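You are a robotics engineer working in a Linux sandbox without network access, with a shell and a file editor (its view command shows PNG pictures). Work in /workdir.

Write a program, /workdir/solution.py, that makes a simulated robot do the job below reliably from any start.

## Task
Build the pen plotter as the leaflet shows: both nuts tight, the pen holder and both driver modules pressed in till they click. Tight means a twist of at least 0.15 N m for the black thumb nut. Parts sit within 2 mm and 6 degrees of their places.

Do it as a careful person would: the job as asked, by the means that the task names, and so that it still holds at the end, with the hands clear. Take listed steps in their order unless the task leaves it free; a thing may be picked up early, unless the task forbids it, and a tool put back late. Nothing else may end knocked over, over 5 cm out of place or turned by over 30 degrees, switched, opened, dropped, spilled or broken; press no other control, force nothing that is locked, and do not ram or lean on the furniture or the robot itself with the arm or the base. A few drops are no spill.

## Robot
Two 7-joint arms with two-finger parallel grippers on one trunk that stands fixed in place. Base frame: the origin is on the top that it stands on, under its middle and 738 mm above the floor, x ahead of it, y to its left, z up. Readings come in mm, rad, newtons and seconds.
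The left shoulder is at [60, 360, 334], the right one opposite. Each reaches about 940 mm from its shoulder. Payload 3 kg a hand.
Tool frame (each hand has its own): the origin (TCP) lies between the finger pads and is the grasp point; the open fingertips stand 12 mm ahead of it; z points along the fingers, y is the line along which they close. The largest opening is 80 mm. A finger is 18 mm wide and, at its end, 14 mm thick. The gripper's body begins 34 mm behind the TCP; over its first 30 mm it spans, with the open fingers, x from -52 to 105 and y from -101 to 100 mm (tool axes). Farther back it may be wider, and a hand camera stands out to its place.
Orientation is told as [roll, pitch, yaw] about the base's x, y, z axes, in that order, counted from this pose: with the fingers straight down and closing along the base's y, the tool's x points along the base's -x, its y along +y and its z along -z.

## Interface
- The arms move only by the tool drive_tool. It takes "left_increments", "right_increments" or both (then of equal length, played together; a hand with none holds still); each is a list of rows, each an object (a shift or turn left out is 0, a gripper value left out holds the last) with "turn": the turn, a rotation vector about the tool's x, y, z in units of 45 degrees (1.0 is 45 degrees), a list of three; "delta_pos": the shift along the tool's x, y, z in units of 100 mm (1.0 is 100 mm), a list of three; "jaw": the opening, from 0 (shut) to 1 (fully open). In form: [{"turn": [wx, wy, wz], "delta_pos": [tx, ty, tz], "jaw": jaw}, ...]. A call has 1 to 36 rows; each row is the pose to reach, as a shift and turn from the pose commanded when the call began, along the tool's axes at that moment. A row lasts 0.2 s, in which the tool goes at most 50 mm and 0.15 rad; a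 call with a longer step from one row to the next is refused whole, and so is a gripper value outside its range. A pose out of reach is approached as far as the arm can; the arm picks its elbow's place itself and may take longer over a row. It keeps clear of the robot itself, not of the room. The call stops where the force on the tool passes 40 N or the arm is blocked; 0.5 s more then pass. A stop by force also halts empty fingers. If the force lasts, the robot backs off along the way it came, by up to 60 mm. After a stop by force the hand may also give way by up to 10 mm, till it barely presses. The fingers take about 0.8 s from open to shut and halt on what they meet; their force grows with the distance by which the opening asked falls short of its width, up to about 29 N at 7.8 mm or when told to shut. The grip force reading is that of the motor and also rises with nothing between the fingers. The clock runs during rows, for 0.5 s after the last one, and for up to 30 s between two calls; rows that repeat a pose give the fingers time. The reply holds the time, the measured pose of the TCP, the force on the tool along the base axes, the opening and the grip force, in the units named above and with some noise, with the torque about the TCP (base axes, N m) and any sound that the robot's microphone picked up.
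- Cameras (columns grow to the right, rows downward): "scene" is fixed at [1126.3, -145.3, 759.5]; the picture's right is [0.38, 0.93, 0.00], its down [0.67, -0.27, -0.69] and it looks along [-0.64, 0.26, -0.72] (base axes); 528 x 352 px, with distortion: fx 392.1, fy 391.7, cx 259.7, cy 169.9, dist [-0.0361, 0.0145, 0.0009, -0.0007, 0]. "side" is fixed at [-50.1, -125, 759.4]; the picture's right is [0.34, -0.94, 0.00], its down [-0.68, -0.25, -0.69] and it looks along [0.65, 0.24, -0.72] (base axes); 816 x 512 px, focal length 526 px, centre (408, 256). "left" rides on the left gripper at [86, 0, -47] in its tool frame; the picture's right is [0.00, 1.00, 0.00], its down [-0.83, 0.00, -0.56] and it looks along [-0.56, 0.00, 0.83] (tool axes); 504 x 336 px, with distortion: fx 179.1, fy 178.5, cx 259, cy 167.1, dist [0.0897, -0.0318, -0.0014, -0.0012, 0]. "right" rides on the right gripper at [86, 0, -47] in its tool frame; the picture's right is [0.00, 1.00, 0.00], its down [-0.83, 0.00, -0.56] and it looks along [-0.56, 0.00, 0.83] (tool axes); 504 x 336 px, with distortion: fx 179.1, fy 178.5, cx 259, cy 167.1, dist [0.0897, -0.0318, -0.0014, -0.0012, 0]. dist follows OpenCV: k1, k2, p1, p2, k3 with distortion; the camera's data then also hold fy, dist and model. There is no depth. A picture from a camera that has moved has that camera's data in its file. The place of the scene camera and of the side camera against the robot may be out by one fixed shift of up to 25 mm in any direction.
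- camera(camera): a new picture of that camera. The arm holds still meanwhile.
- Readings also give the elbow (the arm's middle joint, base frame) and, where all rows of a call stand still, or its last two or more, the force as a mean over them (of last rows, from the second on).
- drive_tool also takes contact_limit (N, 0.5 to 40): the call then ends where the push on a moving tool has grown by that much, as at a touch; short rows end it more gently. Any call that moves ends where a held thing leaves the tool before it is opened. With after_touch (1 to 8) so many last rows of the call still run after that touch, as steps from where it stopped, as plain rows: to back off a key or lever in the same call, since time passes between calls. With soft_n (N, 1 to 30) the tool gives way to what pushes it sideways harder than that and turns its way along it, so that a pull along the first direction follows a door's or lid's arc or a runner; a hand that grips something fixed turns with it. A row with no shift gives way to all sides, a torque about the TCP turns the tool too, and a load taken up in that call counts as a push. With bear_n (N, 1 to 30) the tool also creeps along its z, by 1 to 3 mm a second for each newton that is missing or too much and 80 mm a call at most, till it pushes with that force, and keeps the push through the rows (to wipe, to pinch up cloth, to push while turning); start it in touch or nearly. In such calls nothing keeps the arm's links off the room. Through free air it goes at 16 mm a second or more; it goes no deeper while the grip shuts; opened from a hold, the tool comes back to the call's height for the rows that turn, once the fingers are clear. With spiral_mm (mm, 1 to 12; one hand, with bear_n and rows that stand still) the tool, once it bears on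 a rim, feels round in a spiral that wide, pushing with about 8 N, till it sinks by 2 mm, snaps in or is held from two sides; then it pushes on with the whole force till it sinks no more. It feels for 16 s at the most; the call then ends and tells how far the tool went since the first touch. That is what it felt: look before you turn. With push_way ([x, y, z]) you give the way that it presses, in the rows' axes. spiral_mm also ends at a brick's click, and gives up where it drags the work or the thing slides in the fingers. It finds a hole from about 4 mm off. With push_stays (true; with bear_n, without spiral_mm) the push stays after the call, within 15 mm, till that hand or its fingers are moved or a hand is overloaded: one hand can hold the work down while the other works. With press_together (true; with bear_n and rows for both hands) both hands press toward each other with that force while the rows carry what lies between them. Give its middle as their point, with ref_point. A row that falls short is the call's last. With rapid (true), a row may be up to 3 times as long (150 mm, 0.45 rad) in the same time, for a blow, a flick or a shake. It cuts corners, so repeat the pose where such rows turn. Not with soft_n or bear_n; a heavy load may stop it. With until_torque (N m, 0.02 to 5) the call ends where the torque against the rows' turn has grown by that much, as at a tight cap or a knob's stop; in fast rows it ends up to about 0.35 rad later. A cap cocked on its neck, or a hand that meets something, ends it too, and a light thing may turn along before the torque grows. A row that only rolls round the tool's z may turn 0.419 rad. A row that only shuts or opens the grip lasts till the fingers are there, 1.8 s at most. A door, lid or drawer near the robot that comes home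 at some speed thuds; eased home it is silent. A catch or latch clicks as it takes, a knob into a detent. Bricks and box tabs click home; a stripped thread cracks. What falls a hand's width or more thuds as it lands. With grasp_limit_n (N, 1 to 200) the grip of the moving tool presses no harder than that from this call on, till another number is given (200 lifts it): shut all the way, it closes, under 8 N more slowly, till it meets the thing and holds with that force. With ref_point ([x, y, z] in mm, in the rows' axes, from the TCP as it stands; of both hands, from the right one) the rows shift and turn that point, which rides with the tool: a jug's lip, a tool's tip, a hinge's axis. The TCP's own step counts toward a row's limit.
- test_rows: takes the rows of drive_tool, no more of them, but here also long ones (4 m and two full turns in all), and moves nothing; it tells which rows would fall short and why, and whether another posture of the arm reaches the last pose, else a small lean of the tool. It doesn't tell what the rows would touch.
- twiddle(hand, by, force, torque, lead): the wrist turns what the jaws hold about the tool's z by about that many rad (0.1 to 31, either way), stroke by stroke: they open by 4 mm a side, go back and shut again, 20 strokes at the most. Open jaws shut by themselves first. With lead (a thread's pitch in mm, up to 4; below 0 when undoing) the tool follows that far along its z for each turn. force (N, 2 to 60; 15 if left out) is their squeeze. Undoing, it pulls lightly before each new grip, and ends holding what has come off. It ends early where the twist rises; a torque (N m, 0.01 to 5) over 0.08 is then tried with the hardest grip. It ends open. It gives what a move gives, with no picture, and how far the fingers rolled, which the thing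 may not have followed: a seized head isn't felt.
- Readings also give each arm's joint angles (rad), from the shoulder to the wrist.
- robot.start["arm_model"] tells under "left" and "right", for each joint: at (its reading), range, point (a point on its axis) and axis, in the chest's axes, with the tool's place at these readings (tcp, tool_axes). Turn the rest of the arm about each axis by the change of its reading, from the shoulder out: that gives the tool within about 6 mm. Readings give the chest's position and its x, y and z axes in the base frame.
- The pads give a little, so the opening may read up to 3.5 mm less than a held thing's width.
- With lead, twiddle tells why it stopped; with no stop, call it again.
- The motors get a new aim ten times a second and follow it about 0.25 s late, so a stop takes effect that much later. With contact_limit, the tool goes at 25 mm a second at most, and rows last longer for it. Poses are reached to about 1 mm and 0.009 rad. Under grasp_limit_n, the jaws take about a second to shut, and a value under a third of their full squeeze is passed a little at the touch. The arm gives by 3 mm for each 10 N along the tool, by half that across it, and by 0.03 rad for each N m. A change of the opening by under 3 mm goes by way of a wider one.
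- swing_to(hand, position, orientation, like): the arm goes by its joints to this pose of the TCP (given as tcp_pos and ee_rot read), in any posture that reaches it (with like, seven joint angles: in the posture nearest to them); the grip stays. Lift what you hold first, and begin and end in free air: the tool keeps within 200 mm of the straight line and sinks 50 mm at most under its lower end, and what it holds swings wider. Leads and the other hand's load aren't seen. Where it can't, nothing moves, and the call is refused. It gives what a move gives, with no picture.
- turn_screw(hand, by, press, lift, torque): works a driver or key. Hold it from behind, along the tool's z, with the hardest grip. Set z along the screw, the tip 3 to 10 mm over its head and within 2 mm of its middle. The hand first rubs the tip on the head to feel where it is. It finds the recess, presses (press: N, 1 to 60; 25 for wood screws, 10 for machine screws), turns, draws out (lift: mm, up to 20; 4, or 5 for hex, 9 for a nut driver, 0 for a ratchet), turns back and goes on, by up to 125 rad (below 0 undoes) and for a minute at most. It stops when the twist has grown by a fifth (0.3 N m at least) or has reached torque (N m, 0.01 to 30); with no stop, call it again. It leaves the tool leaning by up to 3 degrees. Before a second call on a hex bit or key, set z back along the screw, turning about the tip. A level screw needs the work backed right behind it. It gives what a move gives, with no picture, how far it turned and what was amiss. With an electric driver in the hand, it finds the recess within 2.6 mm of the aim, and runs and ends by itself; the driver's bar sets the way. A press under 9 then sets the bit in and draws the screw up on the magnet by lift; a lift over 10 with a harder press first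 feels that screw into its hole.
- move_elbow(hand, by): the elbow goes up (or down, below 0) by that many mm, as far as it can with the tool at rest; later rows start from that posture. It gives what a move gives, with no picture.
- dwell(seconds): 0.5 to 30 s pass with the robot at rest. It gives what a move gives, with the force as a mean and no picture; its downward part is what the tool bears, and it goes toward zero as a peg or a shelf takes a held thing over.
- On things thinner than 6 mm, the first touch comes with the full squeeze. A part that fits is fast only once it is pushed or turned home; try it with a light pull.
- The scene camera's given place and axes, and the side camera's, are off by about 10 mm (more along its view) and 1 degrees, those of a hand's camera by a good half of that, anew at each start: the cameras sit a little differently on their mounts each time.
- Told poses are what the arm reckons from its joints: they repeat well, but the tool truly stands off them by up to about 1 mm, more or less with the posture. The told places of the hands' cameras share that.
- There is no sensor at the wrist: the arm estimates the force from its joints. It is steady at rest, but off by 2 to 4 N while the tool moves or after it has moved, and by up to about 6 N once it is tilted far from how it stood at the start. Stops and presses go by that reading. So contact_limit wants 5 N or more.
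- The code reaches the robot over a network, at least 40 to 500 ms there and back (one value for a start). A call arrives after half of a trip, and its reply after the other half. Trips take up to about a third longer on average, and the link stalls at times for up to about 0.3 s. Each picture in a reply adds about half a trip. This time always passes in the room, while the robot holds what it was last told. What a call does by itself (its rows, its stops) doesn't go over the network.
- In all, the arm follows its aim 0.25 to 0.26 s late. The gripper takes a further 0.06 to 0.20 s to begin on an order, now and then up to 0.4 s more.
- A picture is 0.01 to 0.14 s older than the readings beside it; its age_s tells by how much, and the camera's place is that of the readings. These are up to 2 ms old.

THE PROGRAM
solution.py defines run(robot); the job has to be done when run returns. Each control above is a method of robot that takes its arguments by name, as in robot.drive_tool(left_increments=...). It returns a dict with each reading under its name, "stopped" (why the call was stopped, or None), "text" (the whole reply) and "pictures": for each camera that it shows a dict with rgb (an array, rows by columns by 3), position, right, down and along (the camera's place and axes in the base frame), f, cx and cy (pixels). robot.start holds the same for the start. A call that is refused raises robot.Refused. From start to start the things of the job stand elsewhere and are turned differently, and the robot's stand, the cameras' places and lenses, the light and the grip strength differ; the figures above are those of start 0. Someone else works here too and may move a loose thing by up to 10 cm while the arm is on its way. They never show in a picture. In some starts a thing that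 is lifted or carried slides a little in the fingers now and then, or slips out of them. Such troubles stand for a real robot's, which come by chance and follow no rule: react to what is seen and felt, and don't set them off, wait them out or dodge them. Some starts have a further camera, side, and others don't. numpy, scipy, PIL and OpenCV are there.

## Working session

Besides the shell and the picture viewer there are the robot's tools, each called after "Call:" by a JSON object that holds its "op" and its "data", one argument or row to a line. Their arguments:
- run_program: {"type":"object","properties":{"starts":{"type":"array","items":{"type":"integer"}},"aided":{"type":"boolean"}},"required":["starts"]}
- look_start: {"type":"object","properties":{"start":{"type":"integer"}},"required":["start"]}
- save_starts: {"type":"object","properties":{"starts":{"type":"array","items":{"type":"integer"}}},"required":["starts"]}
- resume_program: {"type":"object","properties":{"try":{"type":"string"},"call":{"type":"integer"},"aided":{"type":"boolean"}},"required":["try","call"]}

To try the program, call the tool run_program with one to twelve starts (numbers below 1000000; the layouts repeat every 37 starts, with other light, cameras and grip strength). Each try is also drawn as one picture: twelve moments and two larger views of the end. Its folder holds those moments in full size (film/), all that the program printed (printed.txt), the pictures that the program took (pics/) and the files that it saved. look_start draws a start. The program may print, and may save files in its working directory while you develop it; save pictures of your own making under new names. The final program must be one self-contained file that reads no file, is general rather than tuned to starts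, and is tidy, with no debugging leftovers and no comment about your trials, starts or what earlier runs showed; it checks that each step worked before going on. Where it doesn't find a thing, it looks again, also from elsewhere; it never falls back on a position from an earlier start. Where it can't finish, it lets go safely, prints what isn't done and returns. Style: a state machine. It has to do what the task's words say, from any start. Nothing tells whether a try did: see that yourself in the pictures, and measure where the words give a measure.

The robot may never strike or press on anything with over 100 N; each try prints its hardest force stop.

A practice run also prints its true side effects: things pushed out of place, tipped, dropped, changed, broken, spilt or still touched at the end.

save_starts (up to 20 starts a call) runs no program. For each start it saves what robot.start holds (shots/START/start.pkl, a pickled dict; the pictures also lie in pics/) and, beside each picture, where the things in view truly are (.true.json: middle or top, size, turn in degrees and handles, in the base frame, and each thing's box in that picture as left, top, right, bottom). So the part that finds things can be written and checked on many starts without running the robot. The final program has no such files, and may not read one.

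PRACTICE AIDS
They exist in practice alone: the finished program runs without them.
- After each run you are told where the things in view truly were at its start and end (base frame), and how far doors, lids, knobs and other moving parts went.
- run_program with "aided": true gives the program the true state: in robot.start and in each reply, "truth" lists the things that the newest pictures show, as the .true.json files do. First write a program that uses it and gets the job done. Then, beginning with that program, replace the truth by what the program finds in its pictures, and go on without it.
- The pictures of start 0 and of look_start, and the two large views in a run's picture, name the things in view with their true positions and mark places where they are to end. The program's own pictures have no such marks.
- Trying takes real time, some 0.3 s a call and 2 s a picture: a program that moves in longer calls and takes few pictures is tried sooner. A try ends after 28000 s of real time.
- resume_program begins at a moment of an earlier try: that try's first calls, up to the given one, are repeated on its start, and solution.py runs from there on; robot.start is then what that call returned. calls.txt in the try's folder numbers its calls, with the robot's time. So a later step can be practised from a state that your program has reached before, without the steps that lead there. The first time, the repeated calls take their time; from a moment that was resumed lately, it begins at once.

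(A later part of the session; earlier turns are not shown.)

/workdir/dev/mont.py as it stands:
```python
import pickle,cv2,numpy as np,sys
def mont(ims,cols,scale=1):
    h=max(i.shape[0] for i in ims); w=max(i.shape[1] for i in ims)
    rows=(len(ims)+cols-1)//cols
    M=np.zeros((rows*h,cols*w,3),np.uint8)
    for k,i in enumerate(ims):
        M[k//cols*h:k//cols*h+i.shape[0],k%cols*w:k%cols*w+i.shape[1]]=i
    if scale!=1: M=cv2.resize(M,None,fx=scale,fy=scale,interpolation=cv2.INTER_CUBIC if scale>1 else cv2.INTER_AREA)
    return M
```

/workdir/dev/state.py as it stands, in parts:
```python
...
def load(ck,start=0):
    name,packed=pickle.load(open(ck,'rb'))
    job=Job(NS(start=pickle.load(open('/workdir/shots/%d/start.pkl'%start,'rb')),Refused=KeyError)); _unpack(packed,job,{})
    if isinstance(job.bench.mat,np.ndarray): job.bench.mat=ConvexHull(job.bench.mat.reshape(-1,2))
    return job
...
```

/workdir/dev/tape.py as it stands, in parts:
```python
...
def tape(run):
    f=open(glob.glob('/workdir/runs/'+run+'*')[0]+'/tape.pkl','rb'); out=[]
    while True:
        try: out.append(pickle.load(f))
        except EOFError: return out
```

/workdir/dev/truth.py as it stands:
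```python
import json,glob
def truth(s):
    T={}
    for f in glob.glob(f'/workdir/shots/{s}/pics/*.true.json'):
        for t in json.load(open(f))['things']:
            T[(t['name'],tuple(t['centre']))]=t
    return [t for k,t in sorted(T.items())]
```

```bash
cd /workdir; cat src/i_job.py dev/hooks.py
```

```text
# ----------------------------------------------------------------------------
# The job, as a state machine: each state is a method that gives the next one
# ----------------------------------------------------------------------------

PARKED = {'left': hand_pose(600, 330, 400), 'right': hand_pose(450, -480, 330)}
SURVEY = [(650, 110, 270, 0, 0), (720, 170, 260, -90, 10), (520, 200, 260, -90, 10), (330, 190, 260, -90, 10),
          (420, 110, 260, -170, 10), (330, 100, 260, -5, 10), (520, 90, 280, 85, 15)]
CALIBRATION = [(380, 0, 240, 0, 10), (480, -40, 240, 90, 15), (560, 20, 220, 170, 10)]
MOST_TRIES = 9
SEATED = 2.0


class Job:
    def __init__(self, robot):
        self.robot = robot
        self.left, self.right = Arm(robot, 'left'), Arm(robot, 'right')
        self.bench = Bench(robot)
        self.arm = self.left
        self.due = self.step = self.part = self.plan = self.hold = self.hold_seen = None
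        self.tries, self.setbacks = Counter(), Counter()
        self.state = self.survey

    def run(self):
        while self.state:
            log('==', self.state.__name__, self.step and self.step.name)
            checkpoint(self, self.state)
            try:
                self.state = self.state()
            except (Trouble, self.robot.Refused) as trouble:
                print(f'{self.state.__name__}: {trouble}')
                log('TROUBLE', trouble)
                self.state = self.recover if self.may_try() and self.state != self.give_up else None

    def may_try(self):
        """Counts a try at the step that is due, and tells whether it is still allowed."""
        name = self.due.name if self.due else 'survey'
        self.tries[name] += 1
        return self.tries[name] <= MOST_TRIES

    # Moving

    def travel(self, goal, floor, step=35, **options):
        arm = self.arm
        arm.lift_elbow()
        arm.move(*way(arm, goal, self.bench.cloud(arm.load), floor), step=step, **options)
        log('  elbow %.0f' % arm.elbow_side(arm.kinematics(arm.joints)[1])[0], arm.joints)

    def use(self, arm):
        """Parks the other arm, and measures this one's camera if that is yet to be done."""
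        if arm is not self.arm:
            self.travel(PARKED[self.arm.side], 300, 45)
            self.arm = arm
        if not arm.calibrated:
            views = self.look_from(CALIBRATION)
            quality = self.bench.adjust(views, self.bench.known(), (12, 9, 7, 5, 3, 2, 1.5), 0.3, arm.mount)
            log('calibrated', quality, to_twist(arm.mount.T))
            if quality < SURE:
                raise Trouble(f'the {arm.side} camera does not show what was expected')
            arm.calibrated = True

    def look_from(self, places):
        views = []
        for place in places:
            self.travel(camera_at(*place), 180, 45, opening=FULL_OPEN)
            views.append(self.bench.view(self.arm))
        return views

    # Finding and planning

    def survey(self):
        left = self.left
        self.right.move(PARKED['right'], step=45)
        left.move(raised(left.aim, 380 - left.aim[2, 3]), hand_pose(600, 150, 380), step=45)
        quality = self.bench.take_stock(self.look_from(SURVEY), left)
        log('stock', quality, to_twist(left.mount.T), [t.kind.name for t in self.bench.things if t.lost])
        if quality < SURE:
            raise Trouble('the pictures of the bench do not agree')
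        left.calibrated = True
        return self.choose

    def search(self):
        bench = self.bench
        self.use(self.left)
        lost = [thing for thing in bench.things if thing.lost]
        for thing in lost:
            if thing.lost and thing.T is not None:
                x, y = np.clip(thing.middle[:2], (380, 20), (700, 200))
                views = self.look_from([(x - 40, y, 250, 0, 0), (x, y + 40, 250, -90, 0)])
                u, v = thing.middle[:2]
                bench.find(views, [t for t in lost if t.lost], (u - 220, u + 220, v - 220, v + 220))
        if any(thing.lost for thing in lost):
            bench.find(self.look_from(SURVEY), [thing for thing in lost if thing.lost])
        missing = [thing.kind.name for thing in lost if thing.lost]
        if missing:
            raise Trouble(f'not found: {", ".join(missing)}')
        return self.choose

    def choose(self):
        bench = self.bench
        self.due = next((step for step in STEPS if not bench.mounted(step.name)), None)
        if self.due is None:
            return self.finish
        if not self.may_try():
            return self.give_up
        if any(thing.lost for thing in bench.things):
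            return self.search
        move = next_move(bench, self.left, self.right, self.due, self.setbacks)
        if move is None:
            print(f'no clear grip for the {self.due.name}')
            return self.give_up
        self.part, self.step, self.plan = move
        log('plan %.0f' % self.plan.cost, self.plan.arm.side, self.part.kind.name, self.step.name, self.plan.pinch.across, self.plan.grip[:3, 3], 'heading %.0f pitch %.0f turns %.0f %.0f' % (heading_of(self.plan.grip), np.degrees(np.arcsin(self.plan.grip[2, 0])), self.plan.source_turn, self.plan.target_turn), bench.seat(self.step)[:3, 3])
        return self.approach

    # Picking up

    def grasp_pose(self):
        return self.part.T @ pose(yaw=self.plan.source_turn) @ self.plan.grip

    def approach(self):
        self.use(self.plan.arm)
        arm, part, pinch = self.arm, self.part, self.plan.pinch
        hover = raised(self.grasp_pose(), max(40, CARRY_HEIGHT - part.T[2, 3] - pinch.floors[0]))
        close = max(15, part.kind.cloud[:, 2].max() - pinch.floors[0] + 8)
        self.travel(hover, CARRY_HEIGHT + 15, opening=FULL_OPEN)
        for height, opening in ((close, FULL_OPEN), (close, min(FULL_OPEN, pinch.width + PLAY))):
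            self.bench.check(self.bench.view(arm), part)
            if any(thing.lost for thing in self.bench.things):
                return self.search
            arm.move(raised(self.grasp_pose(), height), step=20, opening=opening)
        return self.grasp

    def grasp(self):
        arm, part, plan = self.arm, self.part, self.plan
        goal = self.grasp_pose()
        if arm.feel(goal, 4) and arm.tool[2, 3] > goal[2, 3] + 1.5:
            raise Trouble('the fingers met something on their way down')
        arm.set_opening(0)
        if not -4 < arm.gap - plan.pinch.width < 2:
            raise Trouble(f'the fingers closed to {arm.gap:.0f} mm')
        centred = shifted(goal, goal[:3, 1] * ((arm.tool - goal)[:3, 3] @ goal[:3, 1]))
        self.hold = inv(arm.tool) @ centred @ pose(yaw=0) @ inv(plan.grip)
        arm.load, arm.load_gap, self.hold_seen = part, arm.gap, None
        self.look_at_load()
        arm.move(raised(arm.aim, 8 + RACK_DEPTH.get(part.kind, 4)), step=5)
        return self.carry

    def look_at_load(self):
        """Takes a picture, and follows the part if it has slid in the fingers."""
        arm, part = self.arm, self.part
        view = self.bench.view(arm)
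        slide = Unknown(np.eye(4), spread((1.5, 0.5, 2), (0.5, 4, 0 if part.kind.symmetry == ROUND else 1)))
        sights = self.bench.sights([view], part, view.hand + [slide, self.hold])
        fit(sights, [slide], (5, 3, 2, 1.5))
        quality = merit(sights)[0]
        keep_picture(view, sights)
        if self.hold_seen is None:
            self.hold_seen = slide.T @ self.hold
        change = slide.T @ self.hold @ inv(self.hold_seen)
        log('  load %.2f' % quality, to_twist(slide.T) * [1, 1, 1, 57, 57, 57], 'change', to_twist(change) * [1, 1, 1, 57, 57, 57])
        if abs(arm.gap - arm.load_gap) > 3:
            raise Trouble('the part has left the fingers')
        if apart(change, np.eye(4))[0] > 1.2 or apart(change, np.eye(4))[1] > 2.5:
            log('  SLID')
        part.T = arm.tool @ self.hold
        return view

    # Putting in place

    def seated_tool(self):
        return self.bench.seat(self.step) @ pose(yaw=self.plan.target_turn) @ inv(self.hold)

    def height_left(self):
        return (self.arm.tool @ self.hold)[2, 3] - self.bench.seat(self.step)[2, 3]

    def carry(self):
        arm = self.arm
        hang = arm.tool[2, 3] - (arm.tool @ self.hold)[2, 3]
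        self.travel(raised(self.seated_tool(), self.step.stroke + 16), CARRY_HEIGHT + hang + 8, step=25)
        return self.align

    def align(self):
        for above in (4, 2) if self.step.parent else (4,):
            view = self.look_at_load()
            if self.step.parent and self.bench.measure_plotter(view) < SURE:
                raise Trouble('the plotter is not where it was')
            self.arm.move(raised(self.seated_tool(), self.step.stroke + above), step=6)
        return self.insert

    def push(self, force, seconds, **options):
        arm = self.arm
        rows = [arm.aim] * int(seconds * 5)
        reply = self.robot.drive_tool(**arm.increments(rows), bear_n=force, push_way=list(-arm.aim[2, :3]), **options)
        return arm.read(reply)

    def insert(self):
        arm, step = self.arm, self.step
        entered = max(-2, step.stroke - 9)
        touched = arm.feel(raised(self.seated_tool(), entered), 1.2, 8)
        log('  left %.1f' % self.height_left(), (arm.tool - self.seated_tool())[:2, 3])
        if touched and self.height_left() > step.stroke - 2.5 and step.parent:
            self.push(10, 1.5)
            log('  pushed %.1f' % self.height_left(), (arm.tool - self.seated_tool())[:2, 3])
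            if self.height_left() > step.stroke - 2.5 and step.fastening != 'screw':
                self.push(10, 1, spiral_mm=3)
                log('  spiral %.1f' % self.height_left(), (arm.tool - self.seated_tool())[:2, 3])
        for _ in range(3):
            if self.height_left() > SEATED and not step.fastening:
                if arm.feel(raised(arm.tool, -self.height_left() - 2), 3, 10) and self.height_left() > SEATED:
                    self.push(10, 1.5)
                log('  on %.1f' % self.height_left(), (arm.tool - self.seated_tool())[:2, 3])
        if self.height_left() > SEATED and not step.fastening:
            raise Trouble(f'the {step.name} does not go in')
        return {'click': self.click, 'screw': self.screw}.get(step.fastening, self.release)

    def click(self):
        self.push(25, 2)
        log('  clicked %.1f' % self.height_left())
        return self.release

    def screw(self):
        arm = self.arm
        self.bench.view(arm)
        for _ in range(4):
            reply = arm.read(self.robot.twiddle(hand=arm.side, by=25, lead=1.0, torque=0.25))
            log('  twiddle %.1f' % self.height_left(), (arm.tool - self.seated_tool())[:2, 3])
            self.bench.view(arm)
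            if reply['stopped']:
                break
        return self.release

    def release(self):
        arm, part, step, bench = self.arm, self.part, self.step, self.bench
        arm.set_opening(min(FULL_OPEN, self.plan.pinch.width + PLAY))
        arm.load, part.T = None, bench.seat(step)
        arm.move(raised(arm.aim, 30), step=10)
        if step.parent:
            part.step = step
            view = bench.view(arm)
            bench.measure_plotter(view)
            quality, shown, T = bench.try_at([view], part, part.T, (5, 3, 2, 1.5), 0.5, 2, 3)
            log('  seated', '%.2f %.2f' % (quality, shown), to_twist(inv(bench.seat(step)) @ T) * [1, 1, 1, 57, 57, 57])
        return self.choose

    # Ending and recovering

    def recover(self):
        arm = self.arm
        if not self.left.calibrated:
            return self.survey
        if arm.load and abs(arm.gap - arm.load_gap) < 3:
            arm.move(raised(arm.aim, 10), step=5)
            return self.carry
        if arm.load:
            arm.load.T = arm.tool @ self.hold
            arm.load.lost, arm.load = True, None
        if self.plan:
            self.setbacks[self.part, self.plan.key] += 1
            arm.set_opening(min(FULL_OPEN, max(arm.gap, self.plan.pinch.width + PLAY)))
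        arm.move(raised(arm.aim, max(0, 60 - arm.aim[2, 3])), step=8)
        return self.choose

    def finish(self):
        self.use(self.left)
        self.travel(hand_pose(*HUB, 300), 200)
        return None

    def give_up(self):
        print('not done:', ', '.join(step.name for step in STEPS if not self.bench.mounted(step.name)))
        return self.finish


def run(robot):
    Job(robot).run()


import os as _os, time as _time, pickle as _pickle, traceback as _tb, types as _types, sys as _sys
np.set_printoptions(precision=2, suppress=True, linewidth=200)
_LOG = open('log.txt', 'w')
_SPY = []
LIMIT = 2600
def log(*a):
    print(*a, file=_LOG, flush=True)
def keep_picture(view, sights):
    if not hasattr(view, 'drawn'):
        view.drawn = cv2.resize((255 * (view.rgb / 255) ** 0.7).astype(np.uint8)[:, :, ::-1], None, fx=3, fy=3, interpolation=cv2.INTER_CUBIC)
        view.number = _SPY[0].n
    for s in sights:
        if s.view is view and len(s.points):
            for (x, y), m, st in zip(view.pixels(apply(s.to_camera(), s.points))[0], s.misfit(), s.strength):
                cv2.circle(view.drawn, (int(((x + .5) * 3 - .5) * 16), int(((y + .5) * 3 - .5) * 16)), 13, (0, 255, 0) if abs(m) < 0.8 and st > LEAST_EDGE else (0, 0, 255), -1, cv2.LINE_AA, 4)
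    cv2.imwrite('fit%03d.jpg' % view.number, view.drawn[::-1, ::-1], [cv2.IMWRITE_JPEG_QUALITY, 90])
def _pack(o, job, seen):
    if isinstance(o, Kind): return ('K', o.name)
    if isinstance(o, Step): return ('S', o.name)
    if isinstance(o, Spy): return ('R',)
    if isinstance(o, Shape) or isinstance(o, View): return ('V', None)
    if isinstance(o, _types.MethodType): return ('M', o.__name__)
    if isinstance(o, (list, tuple, set)): return ('L', type(o).__name__, [_pack(x, job, seen) for x in o])
    if isinstance(o, dict): return ('D', type(o).__name__, [(_pack(k, job, seen), _pack(v, job, seen)) for k, v in o.items()])
    if type(o).__name__ in globals() and hasattr(o, '__dict__') and isinstance(globals()[type(o).__name__], type):
        if id(o) in seen: return ('I', id(o))
        seen.add(id(o)); return ('O', id(o), type(o).__name__, {k: _pack(v, job, seen) for k, v in o.__dict__.items()})
    return ('V', o)
def _unpack(p, job, made):
    t = p[0]
    if t == 'K': return next(k for k in SUPPLY if k.name == p[1])
    if t == 'S': return next(k for k in STEPS if k.name == p[1])
    if t == 'R': return job.robot
    if t == 'M': return getattr(job, p[1])
    if t == 'L': return {'list': list, 'tuple': tuple, 'set': set}[p[1]](_unpack(x, job, made) for x in p[2])
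    if t == 'D':
        import collections
        return {'dict': dict, 'Counter': collections.Counter}[p[1]]({_unpack(k, job, made): _unpack(v, job, made) for k, v in p[2]})
    if t == 'I': return made[p[1]]
    if t == 'O':
        o = made[p[1]] = job if p[2] == 'Job' else object.__new__(globals()[p[2]])
        for k, v in p[3].items(): o.__dict__[k] = _unpack(v, job, made)
        return o
    return p[1]
def checkpoint(job, state):
    _os.makedirs('ck', exist_ok=True)
    if _time.time() - _SPY[0].t0 > LIMIT: raise RuntimeError('development limit reached')
    _pickle.dump((state.__name__, _pack(job, job, set())), open('ck/%03d_%s.pkl' % (_SPY[0].n, state.__name__), 'wb'))
class Spy:
    def __init__(self, robot):
        self.robot, self.start, self.Refused = robot, robot.start, robot.Refused
        self.n, self.t0, self.truth = 0, _time.time(), {}
        self.tape = open('tape.pkl', 'wb')
        self.keep('start', {}, robot.start)
        _SPY[:] = [self]
    def keep(self, name, kw, rep):
        slim = rep
        if isinstance(rep, dict):
            slim = dict(rep)
            slim['pictures'] = {c: {k: v for k, v in p.items() if k != 'rgb'} for c, p in rep.get('pictures', {}).items()}
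            for t in rep.get('truth') or []:
                key = (tuple(t['centre']), t.get('yaw'), t.get('tilt'))
                if key not in self.truth.setdefault(t['name'], set()):
                    if self.n: log('     TRUE', t['name'], t['centre'], t.get('yaw'), t.get('tilt'), t.get('foot_top_z'))
                    self.truth[t['name']].add(key)
        _pickle.dump((name, kw, slim), self.tape); self.tape.flush()
    def __getattr__(self, name):
        def call(**kw):
            self.n += 1
            if self.n > 1200 or _time.time() - self.t0 > LIMIT: raise RuntimeError('development limit reached')
            brief = ' '.join('%s=%s' % (k.replace('_increments', ''), len(v) if k.endswith('increments') else np.round(v, 2).tolist() if isinstance(v, (list, float)) else v) for k, v in kw.items())
            try:
                rep = getattr(self.robot, name)(**kw)
            except self.Refused as e:
                log('  #%d %s %s REFUSED %s' % (self.n, name, brief, e)); self.keep(name, kw, str(e)); raise
            side = kw.get('hand') or ('right' if 'right_increments' in kw else 'left')
            extra = [l for l in rep['text'].split('\n') if not l.startswith(('left_', 'right_', 'chest', 'time', 'left joints', 'right joints', 'taken', 'truth'))]
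            if name == 'camera':
                log('  #%d camera %s' % (self.n, kw['camera']))
            elif side + '_tcp_pos' in rep:
                log('  #%d t=%.0f %s' % (self.n, rep['time'], brief if name == 'drive_tool' else name + ' ' + brief), np.array(rep[side + '_tcp_pos']), np.degrees(rep[side + '_ee_rot']).round(1), 'F', np.array(rep[side + '_ft_force']), 'gap', rep[side + '_finger_gap'], *extra)
            else:
                log('  #%d %s' % (self.n, name), *extra)
            self.keep(name, kw, rep)
            return rep
        return call
_run = run
def run(robot):
    spy = Spy(robot)
    try:
        import signal
        def late(*a): raise RuntimeError('development alarm')
        signal.signal(signal.SIGALRM, late); signal.alarm(LIMIT + 200)
    except Exception as e:
        log('no alarm', e)
    try:
        if RESUME:
            name, packed = _pickle.load(open(RESUME, 'rb'))
            spy.n = int(_os.path.basename(RESUME)[:3])
            spy.start = _pickle.load(open('/workdir/shots/0/start.pkl', 'rb'))
            job = Job(spy); _unpack(packed, job, {})
            job.state = getattr(job, name)
            job.run()
        else:
            _run(spy)
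    except Exception:
        log(_tb.format_exc()); print(_tb.format_exc()[-400:])
    log('real time %.0f' % (_time.time() - spy.t0))
```

```bash
cd /workdir; ls runs; cat dev/lg.sh dev/ed.py; grep -n -A14 "== insert left module" runs/015_start3/log.txt | cut -c1-230; grep -n -A30 "== insert left nut" runs/015_start2/log.txt | cut -c1-330
```

```text
003_start1
004_start0
005_start0
006_start0
007_start0
008_start0
009_start0
009_start1
009_start11
009_start13
009_start2
009_start5
009_start7
009_start9
010_start1
011_start1
012_start1
013_start1
014_start1
015_start2
015_start3
015_start4
016_start10
016_start11
016_start12
016_start5
016_start6
016_start7
016_start8
016_start9
017_start10
017_start5
017_start8
018_start11
018_start4
018_start7
#!/bin/bash
# lg.sh RUN [from-call] [to-call] : compact log
f=$(ls -d /workdir/runs/$1* | head -1)/log.txt
awk -v a=${2:-0} -v b=${3:-99999} '{ if ($1 ~ /^#[0-9]+/) n=substr($1,2)+0; if (n>=a && n<=b) print }' $f | grep -v "camera left\|camera right" | sed -e 's/ hardest press of base[^N]*N//; s/ stops so far: [0-9]*//; s/stopped in row \([0-9]*\) ([a-z]* hand): the force on the tool changed.*/TOUCH \1/; s/  */ /g; s/\[ /[/g; s/ \]/]/g; s/contact_limit/cl/; s/push_way=\[[^]]*\]//'
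def sub(p,a,b):
    p='/workdir/src/'+p; s=open(p).read(); assert s.count(a)==1,(p,s.count(a),a); open(p,'w').write(s.replace(a,b))
320:== insert left module
321-  #127 t=224 left=10 contact_limit=8 [567.6  85.2  55.6] [ -0.1  -0.1 -12.2] F [0.4 0.7 0.1] gap 13.0 stopped in row 10 (left hand): the force on the tool changed by as much as was asked; the commanded pose now lies on the row
322-     TRUE driver module [568.0, 85.0, 41.0] -12.0 0 [31.0, 52.0]
323-  left 3.6 [ 0.21 -0.48]
324-== click left module
325-  #128 t=226 left=10 bear_n=25 push_way=[0.0, 0.0, 1.0] [568.6  85.   51.5] [ -0.1  -0.5 -12.2] F [-7.4  5.3 24.5] gap 13.0 heard: snap
326-     TRUE driver module [569.0, 85.0, 37.0] -12.0 1 [27.0, 48.0]
327-  clicked -0.5
328-== release left module
329-  #129 t=228 left=1 [568.6  85.1  51.4] [ -0.1  -0.6 -12.2] F [-0.2  0.7 -0.7] gap 23.0
330-     TRUE driver module [569.0, 85.0, 37.0] -12.0 0 [27.0, 48.0]
331-  #130 t=230 left=4 [567.3  85.4  69.2] [ -0.1  -0.1 -12.2] F [0.8 1.2 0. ] gap 23.0
332-  #131 t=231 left=3 [568.8  84.5  81.9] [ -0.1  -0.1 -12.2] F [1.6 1.1 0.3] gap 23.0
333-  #132 camera left
334-  plotter 0.92 [ 0.22 -0.1   0.01] slack [-0.    0.   -0.49]
561:== insert left nut
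562-  #221 t=415 left=9 contact_limit=8 [454.4 216.8 112.3] [  0.    0.1 -15.1] F [-0.9 -0.2  1.5] gap 23.4 stopped in row 4 (left hand): the force on the tool changed by as much as was asked; the commanded pose now lies on the row's line, as far along as the tool got
563-     TRUE plotter gantry [542.0, 202.0, 92.0] -10.0 0 [82.0, 102.0]
564-     TRUE sled motor [554.0, 193.0, 35.0] -10.0 0 [26.0, 44.0]
565-     TRUE black thumb nut [455.0, 217.0, 105.0] -16.0 0 [98.0, 113.0]
566-     TRUE driver module [580.0, 118.0, 37.0] -11.0 0 [27.0, 48.0]
567-  left 5.9 [-0.98 -0.21]
568-  #222 t=417 left=7 bear_n=10 push_way=[-0.0, -0.0, 1.0] [454.5 216.8 112.3] [  0.    0.2 -15.1] F [-6.8  1.7 10.6] gap 23.4
569-  pushed 5.9 [-0.88 -0.21]
570-== screw left nut
571-  #223 camera left
572-  #224 t=482 twiddle hand=left by=25 lead=1.0 torque=0.25 [454.4 216.7 108. ] [ -0.1  -0.4 144.6] F [-0.1  0.3  0.8] gap 37.6 fingers rolled: 19.199 strokes: 7
573-     TRUE black thumb nut [455.0, 217.0, 102.0] -35.0 0 [95.0, 110.0]
574-     TRUE driver module [580.0, 118.0, 38.0] -11.0 0 [27.0, 48.0]
575-  twiddle 1.6 [-0.98 -0.31]
576-  #225 camera left
577-  #226 t=502 twiddle hand=left by=25 lead=1.0 torque=0.25 [455.2 214.  107.4] [  0.2   0.1 -85.8] F [-0.4  0.3  1.1] gap 37.6 stops so far: 1, the hardest at 40 N stopped: the force on the tool passed its limit at 40 N (the readings are from after the stop); the commanded pose is now the measured one fingers rolled: 3.142 st
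578-     TRUE plotter gantry [541.0, 202.0, 92.0] -10.0 0 [82.0, 102.0]
579-     TRUE black thumb nut [455.0, 217.0, 102.0] 146.0 0 [94.0, 109.0]
580-  twiddle 1.0 [-0.18 -3.01]
581-  #227 camera left
582-== release left nut
583-  #228 t=504 left=1 [455.3 214.  107.5] [  0.2   0.1 -85.9] F [-0.2  0.2  1. ] gap 33.7 stops so far: 1, the hardest at 40 N
584-  #229 t=505 left=4 [455.1 214.3 137.6] [  0.2   0.1 -85.9] F [-0.9 -0.3  0.7] gap 33.7 stops so far: 1, the hardest at 40 N
585-  #230 camera left
586-  plotter 0.83 [ 0.57 -0.75  0.31] slack [-0.01  0.01  0.62]
587-  seated 0.79 1.00 [-0.39 -0.32  1.28  0.   -0.   -0.  ]
588-== choose left nut
589-plan 19 left nut stopover y [ 5.57  0.   18.26] heading -0 pitch 34 turns 165 70 [740.  60.   2.]
590-== approach stopover
591-  #231 t=515 left=24 [897.9 133.8 126.2] [  0.2  33.7 165.2] F [ 0.5 -2.4  1.4] gap 79.9 stops so far: 1, the hardest at 40 N
```

```bash
cd /workdir; cat dev/tape.py dev/state.py dev/cases.py dev/h1.py; python3 - <<'E'
import pickle
f=open('runs/015_start3/tape.pkl','rb')
n=0
while True:
    try: name,kw,rep=pickle.load(f)
    except EOFError: break
    if isinstance(rep,dict) and 'snap' in rep['text']:
        print({k:v for k,v in rep.items() if not k.startswith(('left','right','chest','pictures','truth'))}); break
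E
```

```text
from off import *
from types import SimpleNamespace as NS
def tape(run):
    f=open(glob.glob('/workdir/runs/'+run+'*')[0]+'/tape.pkl','rb'); out=[]
    while True:
        try: out.append(pickle.load(f))
        except EOFError: return out
from tape import *
import types as _types
H=open('/workdir/dev/hooks.py').read(); exec(H[H.index('def _unpack'):H.index('def checkpoint')])
def keep_picture(*a): pass
def checkpoint(*a): pass
def load(ck,start=0):
    name,packed=pickle.load(open(ck,'rb'))
    job=Job(NS(start=pickle.load(open('/workdir/shots/%d/start.pkl'%start,'rb')),Refused=KeyError)); _unpack(packed,job,{})
    if isinstance(job.bench.mat,np.ndarray): job.bench.mat=ConvexHull(job.bench.mat.reshape(-1,2))
    return job
def views_of(job,files,gap=80):
    job.left.gap=gap
    return [job.bench.as_view(picture(f),job.left) for f in files]
from see import *
def cases(s,run='018'):
    d='/workdir/runs/%s_start%d'%(run,s); P=pics(d)
    out=[eval(l[5:]) for l in open(d+'/log.txt') if l.startswith('CASE')]
    for c in out:
        a,b,e=c['calls']; c['far']=[P[n] for n in sorted(P) if a<n<=b]; c['near']=[P[n] for n in sorted(P) if b<n<=e]; c['start']=s; c['dir']=d
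    return out
if __name__=='__main__':
    ims=[]
    for s in (4,7,11):
        for c in cases(s):
            if not c['near']: continue
            im=cv2.imread(c['near'][0]); im=(255*(im/255)**0.7).astype(np.uint8)[::-1,::-1][78:258,155:335]; im=cv2.resize(im,None,fx=1.1,fy=1.1,interpolation=cv2.INTER_CUBIC)
            cv2.putText(im,'%d %s %d'%(s,c['kind'],c['true']['tilt']),(4,16),0,0.55,(0,255,255),2); ims.append(im)
    cv2.imwrite('../v/see.png',mont(ims,8))
from state import *
from cases import cases
s=int(sys.argv[1]); C=cases(s); J=load(glob.glob(C[0]['dir']+'/ck/*')[0]); B=J.bench; ims=[]; VERBOSE[0]=False
for c in C:
    th=B.things[c['index']]; th.lost=True
    if not c['near']: continue
    near=views_of(J,c['near']); t=c['true']; t0=time.time(); x,y,_=t['centre']
    VERBOSE[0]=th.kind.name in sys.argv[2:]
    T,q,sc=B.hunt(near,th,(x-50,x+50,y-50,y+50))
    print(c['kind'],'q %.2f score %.2f'%(q,sc),apply(T,th.kind.middle)-t['centre'],'tilt %.0f/%d'%(lean_of(T),t['tilt']),'yaw %.0f/%d'%(yaw_of(T),t['yaw']),'%.1fs'%(time.time()-t0),flush=True)
    S=B.sights(near,th,[T]); [x.match(1.5) for x in S]; h=min(110,int(th.kind.size*0.6+15))
    for v in near[:2]: ims.append(cv2.resize(draw(v,S,4,(259-h,168-h,259+h,168+h)),(200,200),interpolation=cv2.INTER_AREA))
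    th.T=T; th.lost=False
cv2.imwrite('../v/h%d.png'%s,mont(ims,8))
{'stopped': None, 'text': "time: 195.8\nleft_tcp_pos: [596.0, 79.3, 50.9]\nleft_ee_rot: [-0.004, 0.0, 1.363]\nleft_ft_force: [-7.8, 5.0, 23.4]\nleft_mean force: [-6.84, 4.92, 21.21]\nleft_wrist_torque: [0.08, 0.26, 0.06]\nleft_finger_gap: 13.2\nleft_grasp_force: 32.0\nleft_joint angles: [0.813, 0.648, -0.323, 1.981, 0.361, 0.565, 1.607]\nleft_elbow: [253.2, 194.1, 539.1]\nright_tcp_pos: [449.6, -479.7, 329.9]\nright_ee_rot: [0.002, 0.0, -0.002]\nright_ft_force: [0.5, 1.3, -3.1]\nright_mean force: [0.31, 1.25, -3.09]\nright_wrist_torque: [-0.19, 0.08, 0.08]\nright_finger_gap: 80.0\nright_grasp_force: 0.0\nright_joint angles: [0.063, -0.449, -0.337, 2.51, -0.164, 1.063, -0.162]\nright_elbow: [-5.0, -390.8, 653.0]\nleft joints allow a turn about the tool's z of: [6.109, -0.873]\nchest position: [-0.0, 0.0, 334.2]\nchest axes: [[1.0, 0.0, 0.0005], [0.0, 1.0, 0.0001], [-0.0005, -0.0001, 1.0]]\nheard: snap", 'time': 195.8, 'heard': 'snap'}
```

```bash
cd /workdir; grep -h "twiddle\|clicked\|seated\|^  left \|pushed\|spiral\|== insert" runs/015_start3/log.txt runs/015_start2/log.txt | sed -e 's/hardest press[^N]*N//' | cut -c1-420; cat dev/off.py dev/ik.py; cat dev/pl.py
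```

```text
== insert sled
  left -0.3 [ 0.06 -0.18]
  seated 0.96 0.96 [-0.15  0.22  0.33  0.   -0.    0.19]
== insert sled motor
  left -0.4 [ 0.35 -0.34]
  seated 0.81 1.00 [ 0.32  0.42  0.49 -0.   -0.   -0.42]
== insert paper bed
  left -0.2 [ 0.36 -0.27]
  seated 0.99 1.00 [-0.06  0.39  0.33  0.   -0.    0.1 ]
== insert controller
  left 0.3 [-0.19 -0.21]
  seated 0.94 0.93 [-0.27  0.4  -0.16  0.    0.   -0.25]
== insert right module
  left 3.4 [0.59 0.11]
  clicked -0.1
  seated 0.93 0.99 [ 0.46 -0.02 -0.12 -0.    0.   -0.31]
== insert left module
  left 3.6 [ 0.21 -0.48]
  clicked -0.5
  seated 0.80 0.99 [-0.1  -0.07  0.72  0.   -0.   -0.75]
== insert left spacer
  left 73.5 [-0.06  0.2 ]
  seated 0.86 0.97 [-0.12 -0.31  0.01  0.   -0.    0.  ]
== insert right spacer
  left 73.2 [-0.5   0.21]
  seated 0.93 0.87 [ 0.03 -0.52 -3.29  0.   -0.    0.  ]
== insert gantry
  left 9.3 [-0.03 -0.67]
  seated 0.89 0.97 [ 0.25  0.1   0.04  0.   -0.   -0.07]
== insert left nut
  left 6.6 [-0.09 -0.06]
  pushed 6.5 [-0.09 -0.06]
  #207 t=425 twiddle hand=left by=25 lead=1.0 torque=0.25 [447.4 188.  110.7] [  0.3   0.9 144.5] F [ 0.   1.  -1.3] gap 36.0 fingers rolled: 19.199 strokes: 7
  twiddle 4.2 [ 0.81 -0.66]
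  #209 t=488 twiddle hand=left by=25 lead=1.0 torque=0.25 [446.2 188.4 107.9] [  0.8   0.4 144. ] F [ 0.7  0.6 -0.5] gap 36.2 fingers rolled: 15.708 strokes: 6
  twiddle 1.4 [-0.39 -0.26]
  #211 t=515 twiddle hand=left by=25 lead=1.0 torque=0.25 [446.4 187.8 107.1] [  0.6   0.1 179.5] F [ 0.9  1.4 -0.4] gap 37.0 fingers rolled: 2.618 strokes: 3 stopped: the twist at the wrist rose to the torque asked for
  twiddle 0.6 [-0.19 -0.86]
  seated 0.90 1.00 [-0.37 -0.11 -0.26  0.   -0.   -0.  ]
== insert stopover
  left 0.2 [0.76 0.35]
== insert right nut
  left 6.3 [ 0.07 -0.12]
  pushed 6.3 [ 0.17 -0.12]
  #249 t=642 twiddle hand=left by=25 lead=1.0 torque=0.25 [619.  151.9 112. ] [ -0.2  -0.1 114.4] F [1.1 1.7 1. ] gap 36.2 fingers rolled: 19.722 strokes: 7
  twiddle 5.7 [-0.13 -0.52]
  #251 t=704 twiddle hand=left by=25 lead=1.0 torque=0.25 [618.6 152.6 109.5] [  0.1   0.5 113.6] F [ 0.7  0.1 -1.5] gap 36.0 fingers rolled: 15.708 strokes: 6
  twiddle 3.2 [-0.53  0.18]
  #253 t=749 twiddle hand=left by=25 lead=1.0 torque=0.25 [616.8 150.  109.9] [   0.1    0.3 -115.9] F [ 1.4  1.6 -0.3] gap 57.0 fingers rolled: 3.857 strokes: 4 stopped: the twist at the wrist rose to the torque asked for
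  twiddle 3.6 [-2.33 -2.42]
  seated 0.84 1.00 [ 0.35  0.13  0.05 -0.    0.    0.  ]
== insert gantry motor
  left -0.4 [ 1.01 -0.32]
  seated 0.87 0.98 [-0.72  0.36  0.2   0.   -0.    0.11]
== insert pen holder
  left 5.1 [ 0.5  -1.37]
  clicked -1.8
  seated 0.86 0.98 [-0.04 -0.73 -0.13  0.    0.   -2.28]
== insert pen
  left 54.6 [ 0.41 -0.4 ]
  seated 0.44 0.78 [ 0.16 -0.25  0.    0.   -0.    0.17]
== insert sled
  left 0.3 [-0.27  0.23]
  seated 0.90 1.00 [ 0.02 -0.1   0.23 -0.   -0.    0.33]
== insert sled motor
  left 4.6 [-0.19 -0.34]
  pushed 0.0 [ 0.21 -0.24]
  seated 0.74 0.99 [ 0.01  0.28  0.81 -0.    0.   -0.64]
== insert paper bed
  left 0.0 [-0.06 -0.65]
  seated 0.99 1.00 [ 0.1   0.4   0.19  0.   -0.   -0.04]
== insert controller
  left -0.0 [-0.02 -0.52]
  seated 0.94 0.92 [-0.17  0.42  0.01  0.    0.    0.05]
== insert right module
  left 3.6 [ 0.96 -0.09]
  clicked -0.4
  seated 0.71 1.00 [ 0.38 -0.01 -0.13  0.   -0.    0.08]
== insert left module
  left 4.6 [ 0.26 -0.65]
  pushed 3.0 [ 0.66 -0.75]
  clicked -0.7
  seated 0.88 0.99 [ 0.05 -0.2   0.33  0.   -0.   -0.74]
== insert left spacer
  left 73.0 [-0.49  0.21]
  seated 0.95 0.98 [-0.5   0.29 -0.22 -0.   -0.    0.  ]
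== insert right spacer
  left 72.9 [-0.26 -0.63]
  seated 0.94 0.93 [-0.43 -0.52 -0.73 -0.   -0.   -0.  ]
== insert gantry
  left 9.3 [-0.29 -0.35]
  seated 0.92 1.00 [-0.15  0.15  0.17 -0.    0.   -0.14]
== insert left nut
  left 5.9 [-0.98 -0.21]
  pushed 5.9 [-0.88 -0.21]
  #224 t=482 twiddle hand=left by=25 lead=1.0 torque=0.25 [454.4 216.7 108. ] [ -0.1  -0.4 144.6] F [-0.1  0.3  0.8] gap 37.6 fingers rolled: 19.199 strokes: 7
  twiddle 1.6 [-0.98 -0.31]
  #226 t=502 twiddle hand=left by=25 lead=1.0 torque=0.25 [455.2 214.  107.4] [  0.2   0.1 -85.8] F [-0.4  0.3  1.1] gap 37.6 stops so far: 1, the hardest at 40 N stopped: the force on the tool passed its limit at 40 N (the readings are from after the stop); the commanded pose is now the measured one fingers rolled: 3.142 strokes: 2
  twiddle 1.0 [-0.18 -3.01]
  seated 0.79 1.00 [-0.39 -0.32  1.28  0.   -0.   -0.  ]
== insert stopover
  left 2.1 [ 0.57 -0.04]
== insert stopover
  left 1.9 [0.47 0.46]
== insert right nut
  left 6.0 [-0.15 -0.26]
  pushed 6.0 [-0.05 -0.26]
  #276 t=653 twiddle hand=left by=25 lead=1.0 torque=0.25 [626.9 185.9 111.5] [ -0.1   0.5 114. ] F [0.5 0.4 0.7] gap 37.6 stops so far: 1, the hardest at 40 N fingers rolled: 19.722 strokes: 7
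  twiddle 4.8 [-1.45 -1.26]
  #278 t=714 twiddle hand=left by=25 lead=1.0 torque=0.25 [625.4 184.9 110.3] [  0.3   0.8 113.5] F [0.8 0.8 0.6] gap 37.6 stops so far: 1, the hardest at 40 N fingers rolled: 15.708 strokes: 6
  twiddle 3.6 [-2.95 -2.26]
  #280 t=751 twiddle hand=left by=25 lead=1.0 torque=0.25 [624.6 183.2 110.5] [   0.1   -1.  -129.5] F [0.9 0.8 1.3] gap 37.0 stops so far: 1, the hardest at 40 N fingers rolled: 4.119 strokes: 4 stopped: the twist at the wrist rose to the torque asked for
  twiddle 3.8 [-3.75 -3.96]
  seated 0.82 1.00 [ 0.2  -0.13 -0.2   0.    0.   -0.  ]
== insert gantry motor
  left -0.1 [ 0.23 -0.32]
  seated 0.73 0.98 [ 0.24 -0.27  0.09  0.    0.   -0.29]
== insert pen holder
  left 6.6 [-0.2  -1.27]
  clicked -1.5
  seated 0.93 0.98 [-0.24 -0.82 -0.19  0.   -0.   -1.7 ]
== insert pen
  left 54.4 [ 0.38 -0.69]
  seated 0.55 0.80 [-0.06 -0.34 -0.35  0.   -0.    0.13]
import sys,pickle,glob,os,json,time; sys.path.insert(0,'/workdir/dev')
SRC=''.join(open(f).read() for f in sorted(glob.glob('/workdir/src/*.py')))
exec(compile(SRC,'SRC','exec'))
from mont import mont
from truth import truth
np.set_printoptions(precision=2,suppress=True,linewidth=170)
def picture(f):
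    p=json.load(open(f[:-4]+'.json')); p['rgb']=cv2.imread(f)[:,:,::-1]; return p
def mkview(f,mount,gap=80,slack=(0.4,0.06)):
    v=View(picture(f)); v.name=f
    v.tool=v.told@inv(CAMERA); v.slack=Unknown(np.eye(4),spread(*slack))
    v.links=[v.tool,v.slack,CAMERA,mount]; v.blockers=[(hand_shape(gap),[v.tool,v.slack])]
    return v
def draw(v,sights,sc=3,box=None):
    im=cv2.resize((255*(v.rgb/255)**0.7).astype(np.uint8)[:,:,::-1],None,fx=sc,fy=sc,interpolation=cv2.INTER_CUBIC)
    for s in sights:
        if s.view is not v or not len(s.points): continue
        uv=v.pixels(apply(s.to_camera(),s.points))[0]; m=s.misfit()
        for (x,y),mm,st in zip(uv,m,s.strength):
            col=(0,255,0) if abs(mm)<0.8 and st>LEAST_EDGE else (0,0,255)
            cv2.circle(im,(int(((x+.5)*sc-.5)*16),int(((y+.5)*sc-.5)*16)),12,col,-1,cv2.LINE_AA,4)
    if box is not None: im=im[max(0,box[1])*sc:box[3]*sc,max(0,box[0])*sc:box[2]*sc]
    return np.ascontiguousarray(im[::-1,::-1])
def ortho(v,T,x0,x1,y0,y1,z,res):
    xs,ys=np.meshgrid(np.arange(x0,x1,res),np.arange(y1,y0,-res))
    uv,ins=v.project(apply(T,np.stack([xs,ys,0*xs+z],-1)))
    im=(255*(np.clip(v.sample(v.rgb,uv),0,255)/255)**0.7).astype(np.uint8)[:,:,::-1]*ins[...,None].astype(np.uint8)
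    return np.ascontiguousarray(im)
def grid(im,x0,x1,y0,y1,res,step=10):
    for x in range(int(np.ceil(x0/step)*step),int(x1),step):
        u=int(round((x-x0)/res)); cv2.line(im,(u,0),(u,6),(0,255,255)); cv2.putText(im,str(x),(u-8,18),0,0.35,(0,255,255))
        for y in range(int(np.ceil(y0/step)*step),int(y1),step): cv2.circle(im,(u,int(round((y1-y)/res))),1,(0,255,255),-1)
    for y in range(int(np.ceil(y0/step)*step),int(y1),step):
        w=int(round((y1-y)/res)); cv2.putText(im,str(y),(2,w+3),0,0.35,(0,255,255))
    return im
NAMES={'plotter base':'base','bed sled':'sled','paper bed':'bed','plotter gantry':'gantry','sled motor':'motor','spacer tube':'spacer','controller board':'controller','plotter pen':'pen','black thumb nut':'nut','driver module':'module','pen holder':'holder','pen plotter leaflet':'leaflet'}
def true_poses(things):
    out=[]
    for t in things:
        k=NAMES.get(t['name'])
        if k is None: continue
        T=pose(t['centre'][0],t['centre'][1],t['foot_top_z'][0],t['yaw'])
        if k=='base': T=raised(T,16)
        if k=='nut' and T[2,3]<2: T[2,3]=2
        if k=='motor': T=T@pose(0,24.5)
        if k=='leaflet': T=T@pose(0,-96,1,roll=63)
        out.append((k,T))
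        if k=='holder': out.append(('rack',raised(T@pose(24,-31),-6)))
    return out
VERBOSE=[False]
def log(*a):
    if VERBOSE[0]: print(*a)
from tape import *
data=[]
for run in ('018_start4','018_start7','018_start11','015_start3','017_start5'):
    T=tape(run); A=Arm(NS(start=T[0][2]),'left'); prev=T[0][2]
    for name,kw,rep in T[1:]:
        if not isinstance(rep,dict) or 'left_joint angles' not in rep: continue
        if name=='drive_tool' and 'left_increments' in kw and len(kw['left_increments'])>3 and not rep['stopped'] and 'out of reach' not in rep['text']:
            data.append((A,np.array(prev['left_joint angles']),kw['left_increments'],np.array(rep['left_joint angles'])))
        prev=rep
print(len(data))
def simulate(A,q,rows,k,q0,W,sub=1):
    T0=A.kinematics(q)[0]; ys=[]
    for r in rows:
        G=T0@from_twist(np.r_[np.array(r['delta_pos'])*100,np.array(r['turn'])*np.pi/4])
        for it in range(3):
            Tt,p,a=A.kinematics(q); e=np.r_[G[:3,3]-Tt[:3,3],200*Rotation.from_matrix(G[:3,:3]@Tt[:3,:3].T).as_rotvec()]
            J=np.vstack([np.cross(a,Tt[:3,3]-p).T,200*a.T]); P=(W[:,None]*J.T)@inv((J*W)@J.T+1*np.eye(6))
            q=q+P@e+((np.eye(7)-P@J)@(k*(q0-q)) if it==0 else 0)
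    return q
def side(A,q): return A.elbow_side(A.kinematics(q)[1])[0]
if __name__=='__main__':
    D=data[::5]; tr=np.array([side(A,e) for A,q,r,e in D]); st=np.array([side(A,q) for A,q,r,e in D])
    print('side sd',tr.std(),'change sd',(tr-st).std())
    for k in (0,0.02,0.1,0.4):
      for nm in ('start','mid'):
        pr=np.array([side(A,simulate(A,q,r,k,A.model_joints if nm=='start' else A.limits.mean(1),np.ones(7))) for A,q,r,e in D])
        print(k,nm,'rms %.1f'%np.sqrt(((pr-tr)**2).mean()),'max %.0f'%np.abs(pr-tr).max(),flush=True)
        if k==0: break
from off import *
from types import SimpleNamespace as NS
for s in map(int,sys.argv[1:]):
    t0=time.time(); robot=NS(start=pickle.load(open(f'../shots/{s}/start.pkl','rb')))
    J=Job(robot); B=J.bench; B.mat=np.array([[170,-90],[885,-90],[885,400],[170,400]],np.float32)
    for k,T in true_poses(truth(s)):
        t=next(t for t in B.things if t.kind.name==k and t.T is None); B.put(t,T)
    line=''
    for step in STEPS:
        for n in range(4):
            m=next_move(B,J.left,J.right,step,{})
            if m is None: line+=' [%s NO]'%step.name; part=next(t for t in B.of_kind(step.kind) if not t.step); break
            part,st,p=m
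            if p.cost>16 or st is not step: line+=' %s%s%s %.0f:%s%.0f/%.0f'%('' if st is step else st.name[:4]+'-','R-'*(p.arm.side=='right'),part.kind.name[:3],p.cost,p.pinch.across,heading_of(p.grip),np.degrees(np.arcsin(p.grip[2,0])))
            if st is step: break
            part.T=st.seat
        part.T=B.seat(step); part.step=step
    print(s,'%.0fs'%(time.time()-t0),line,flush=True)
```

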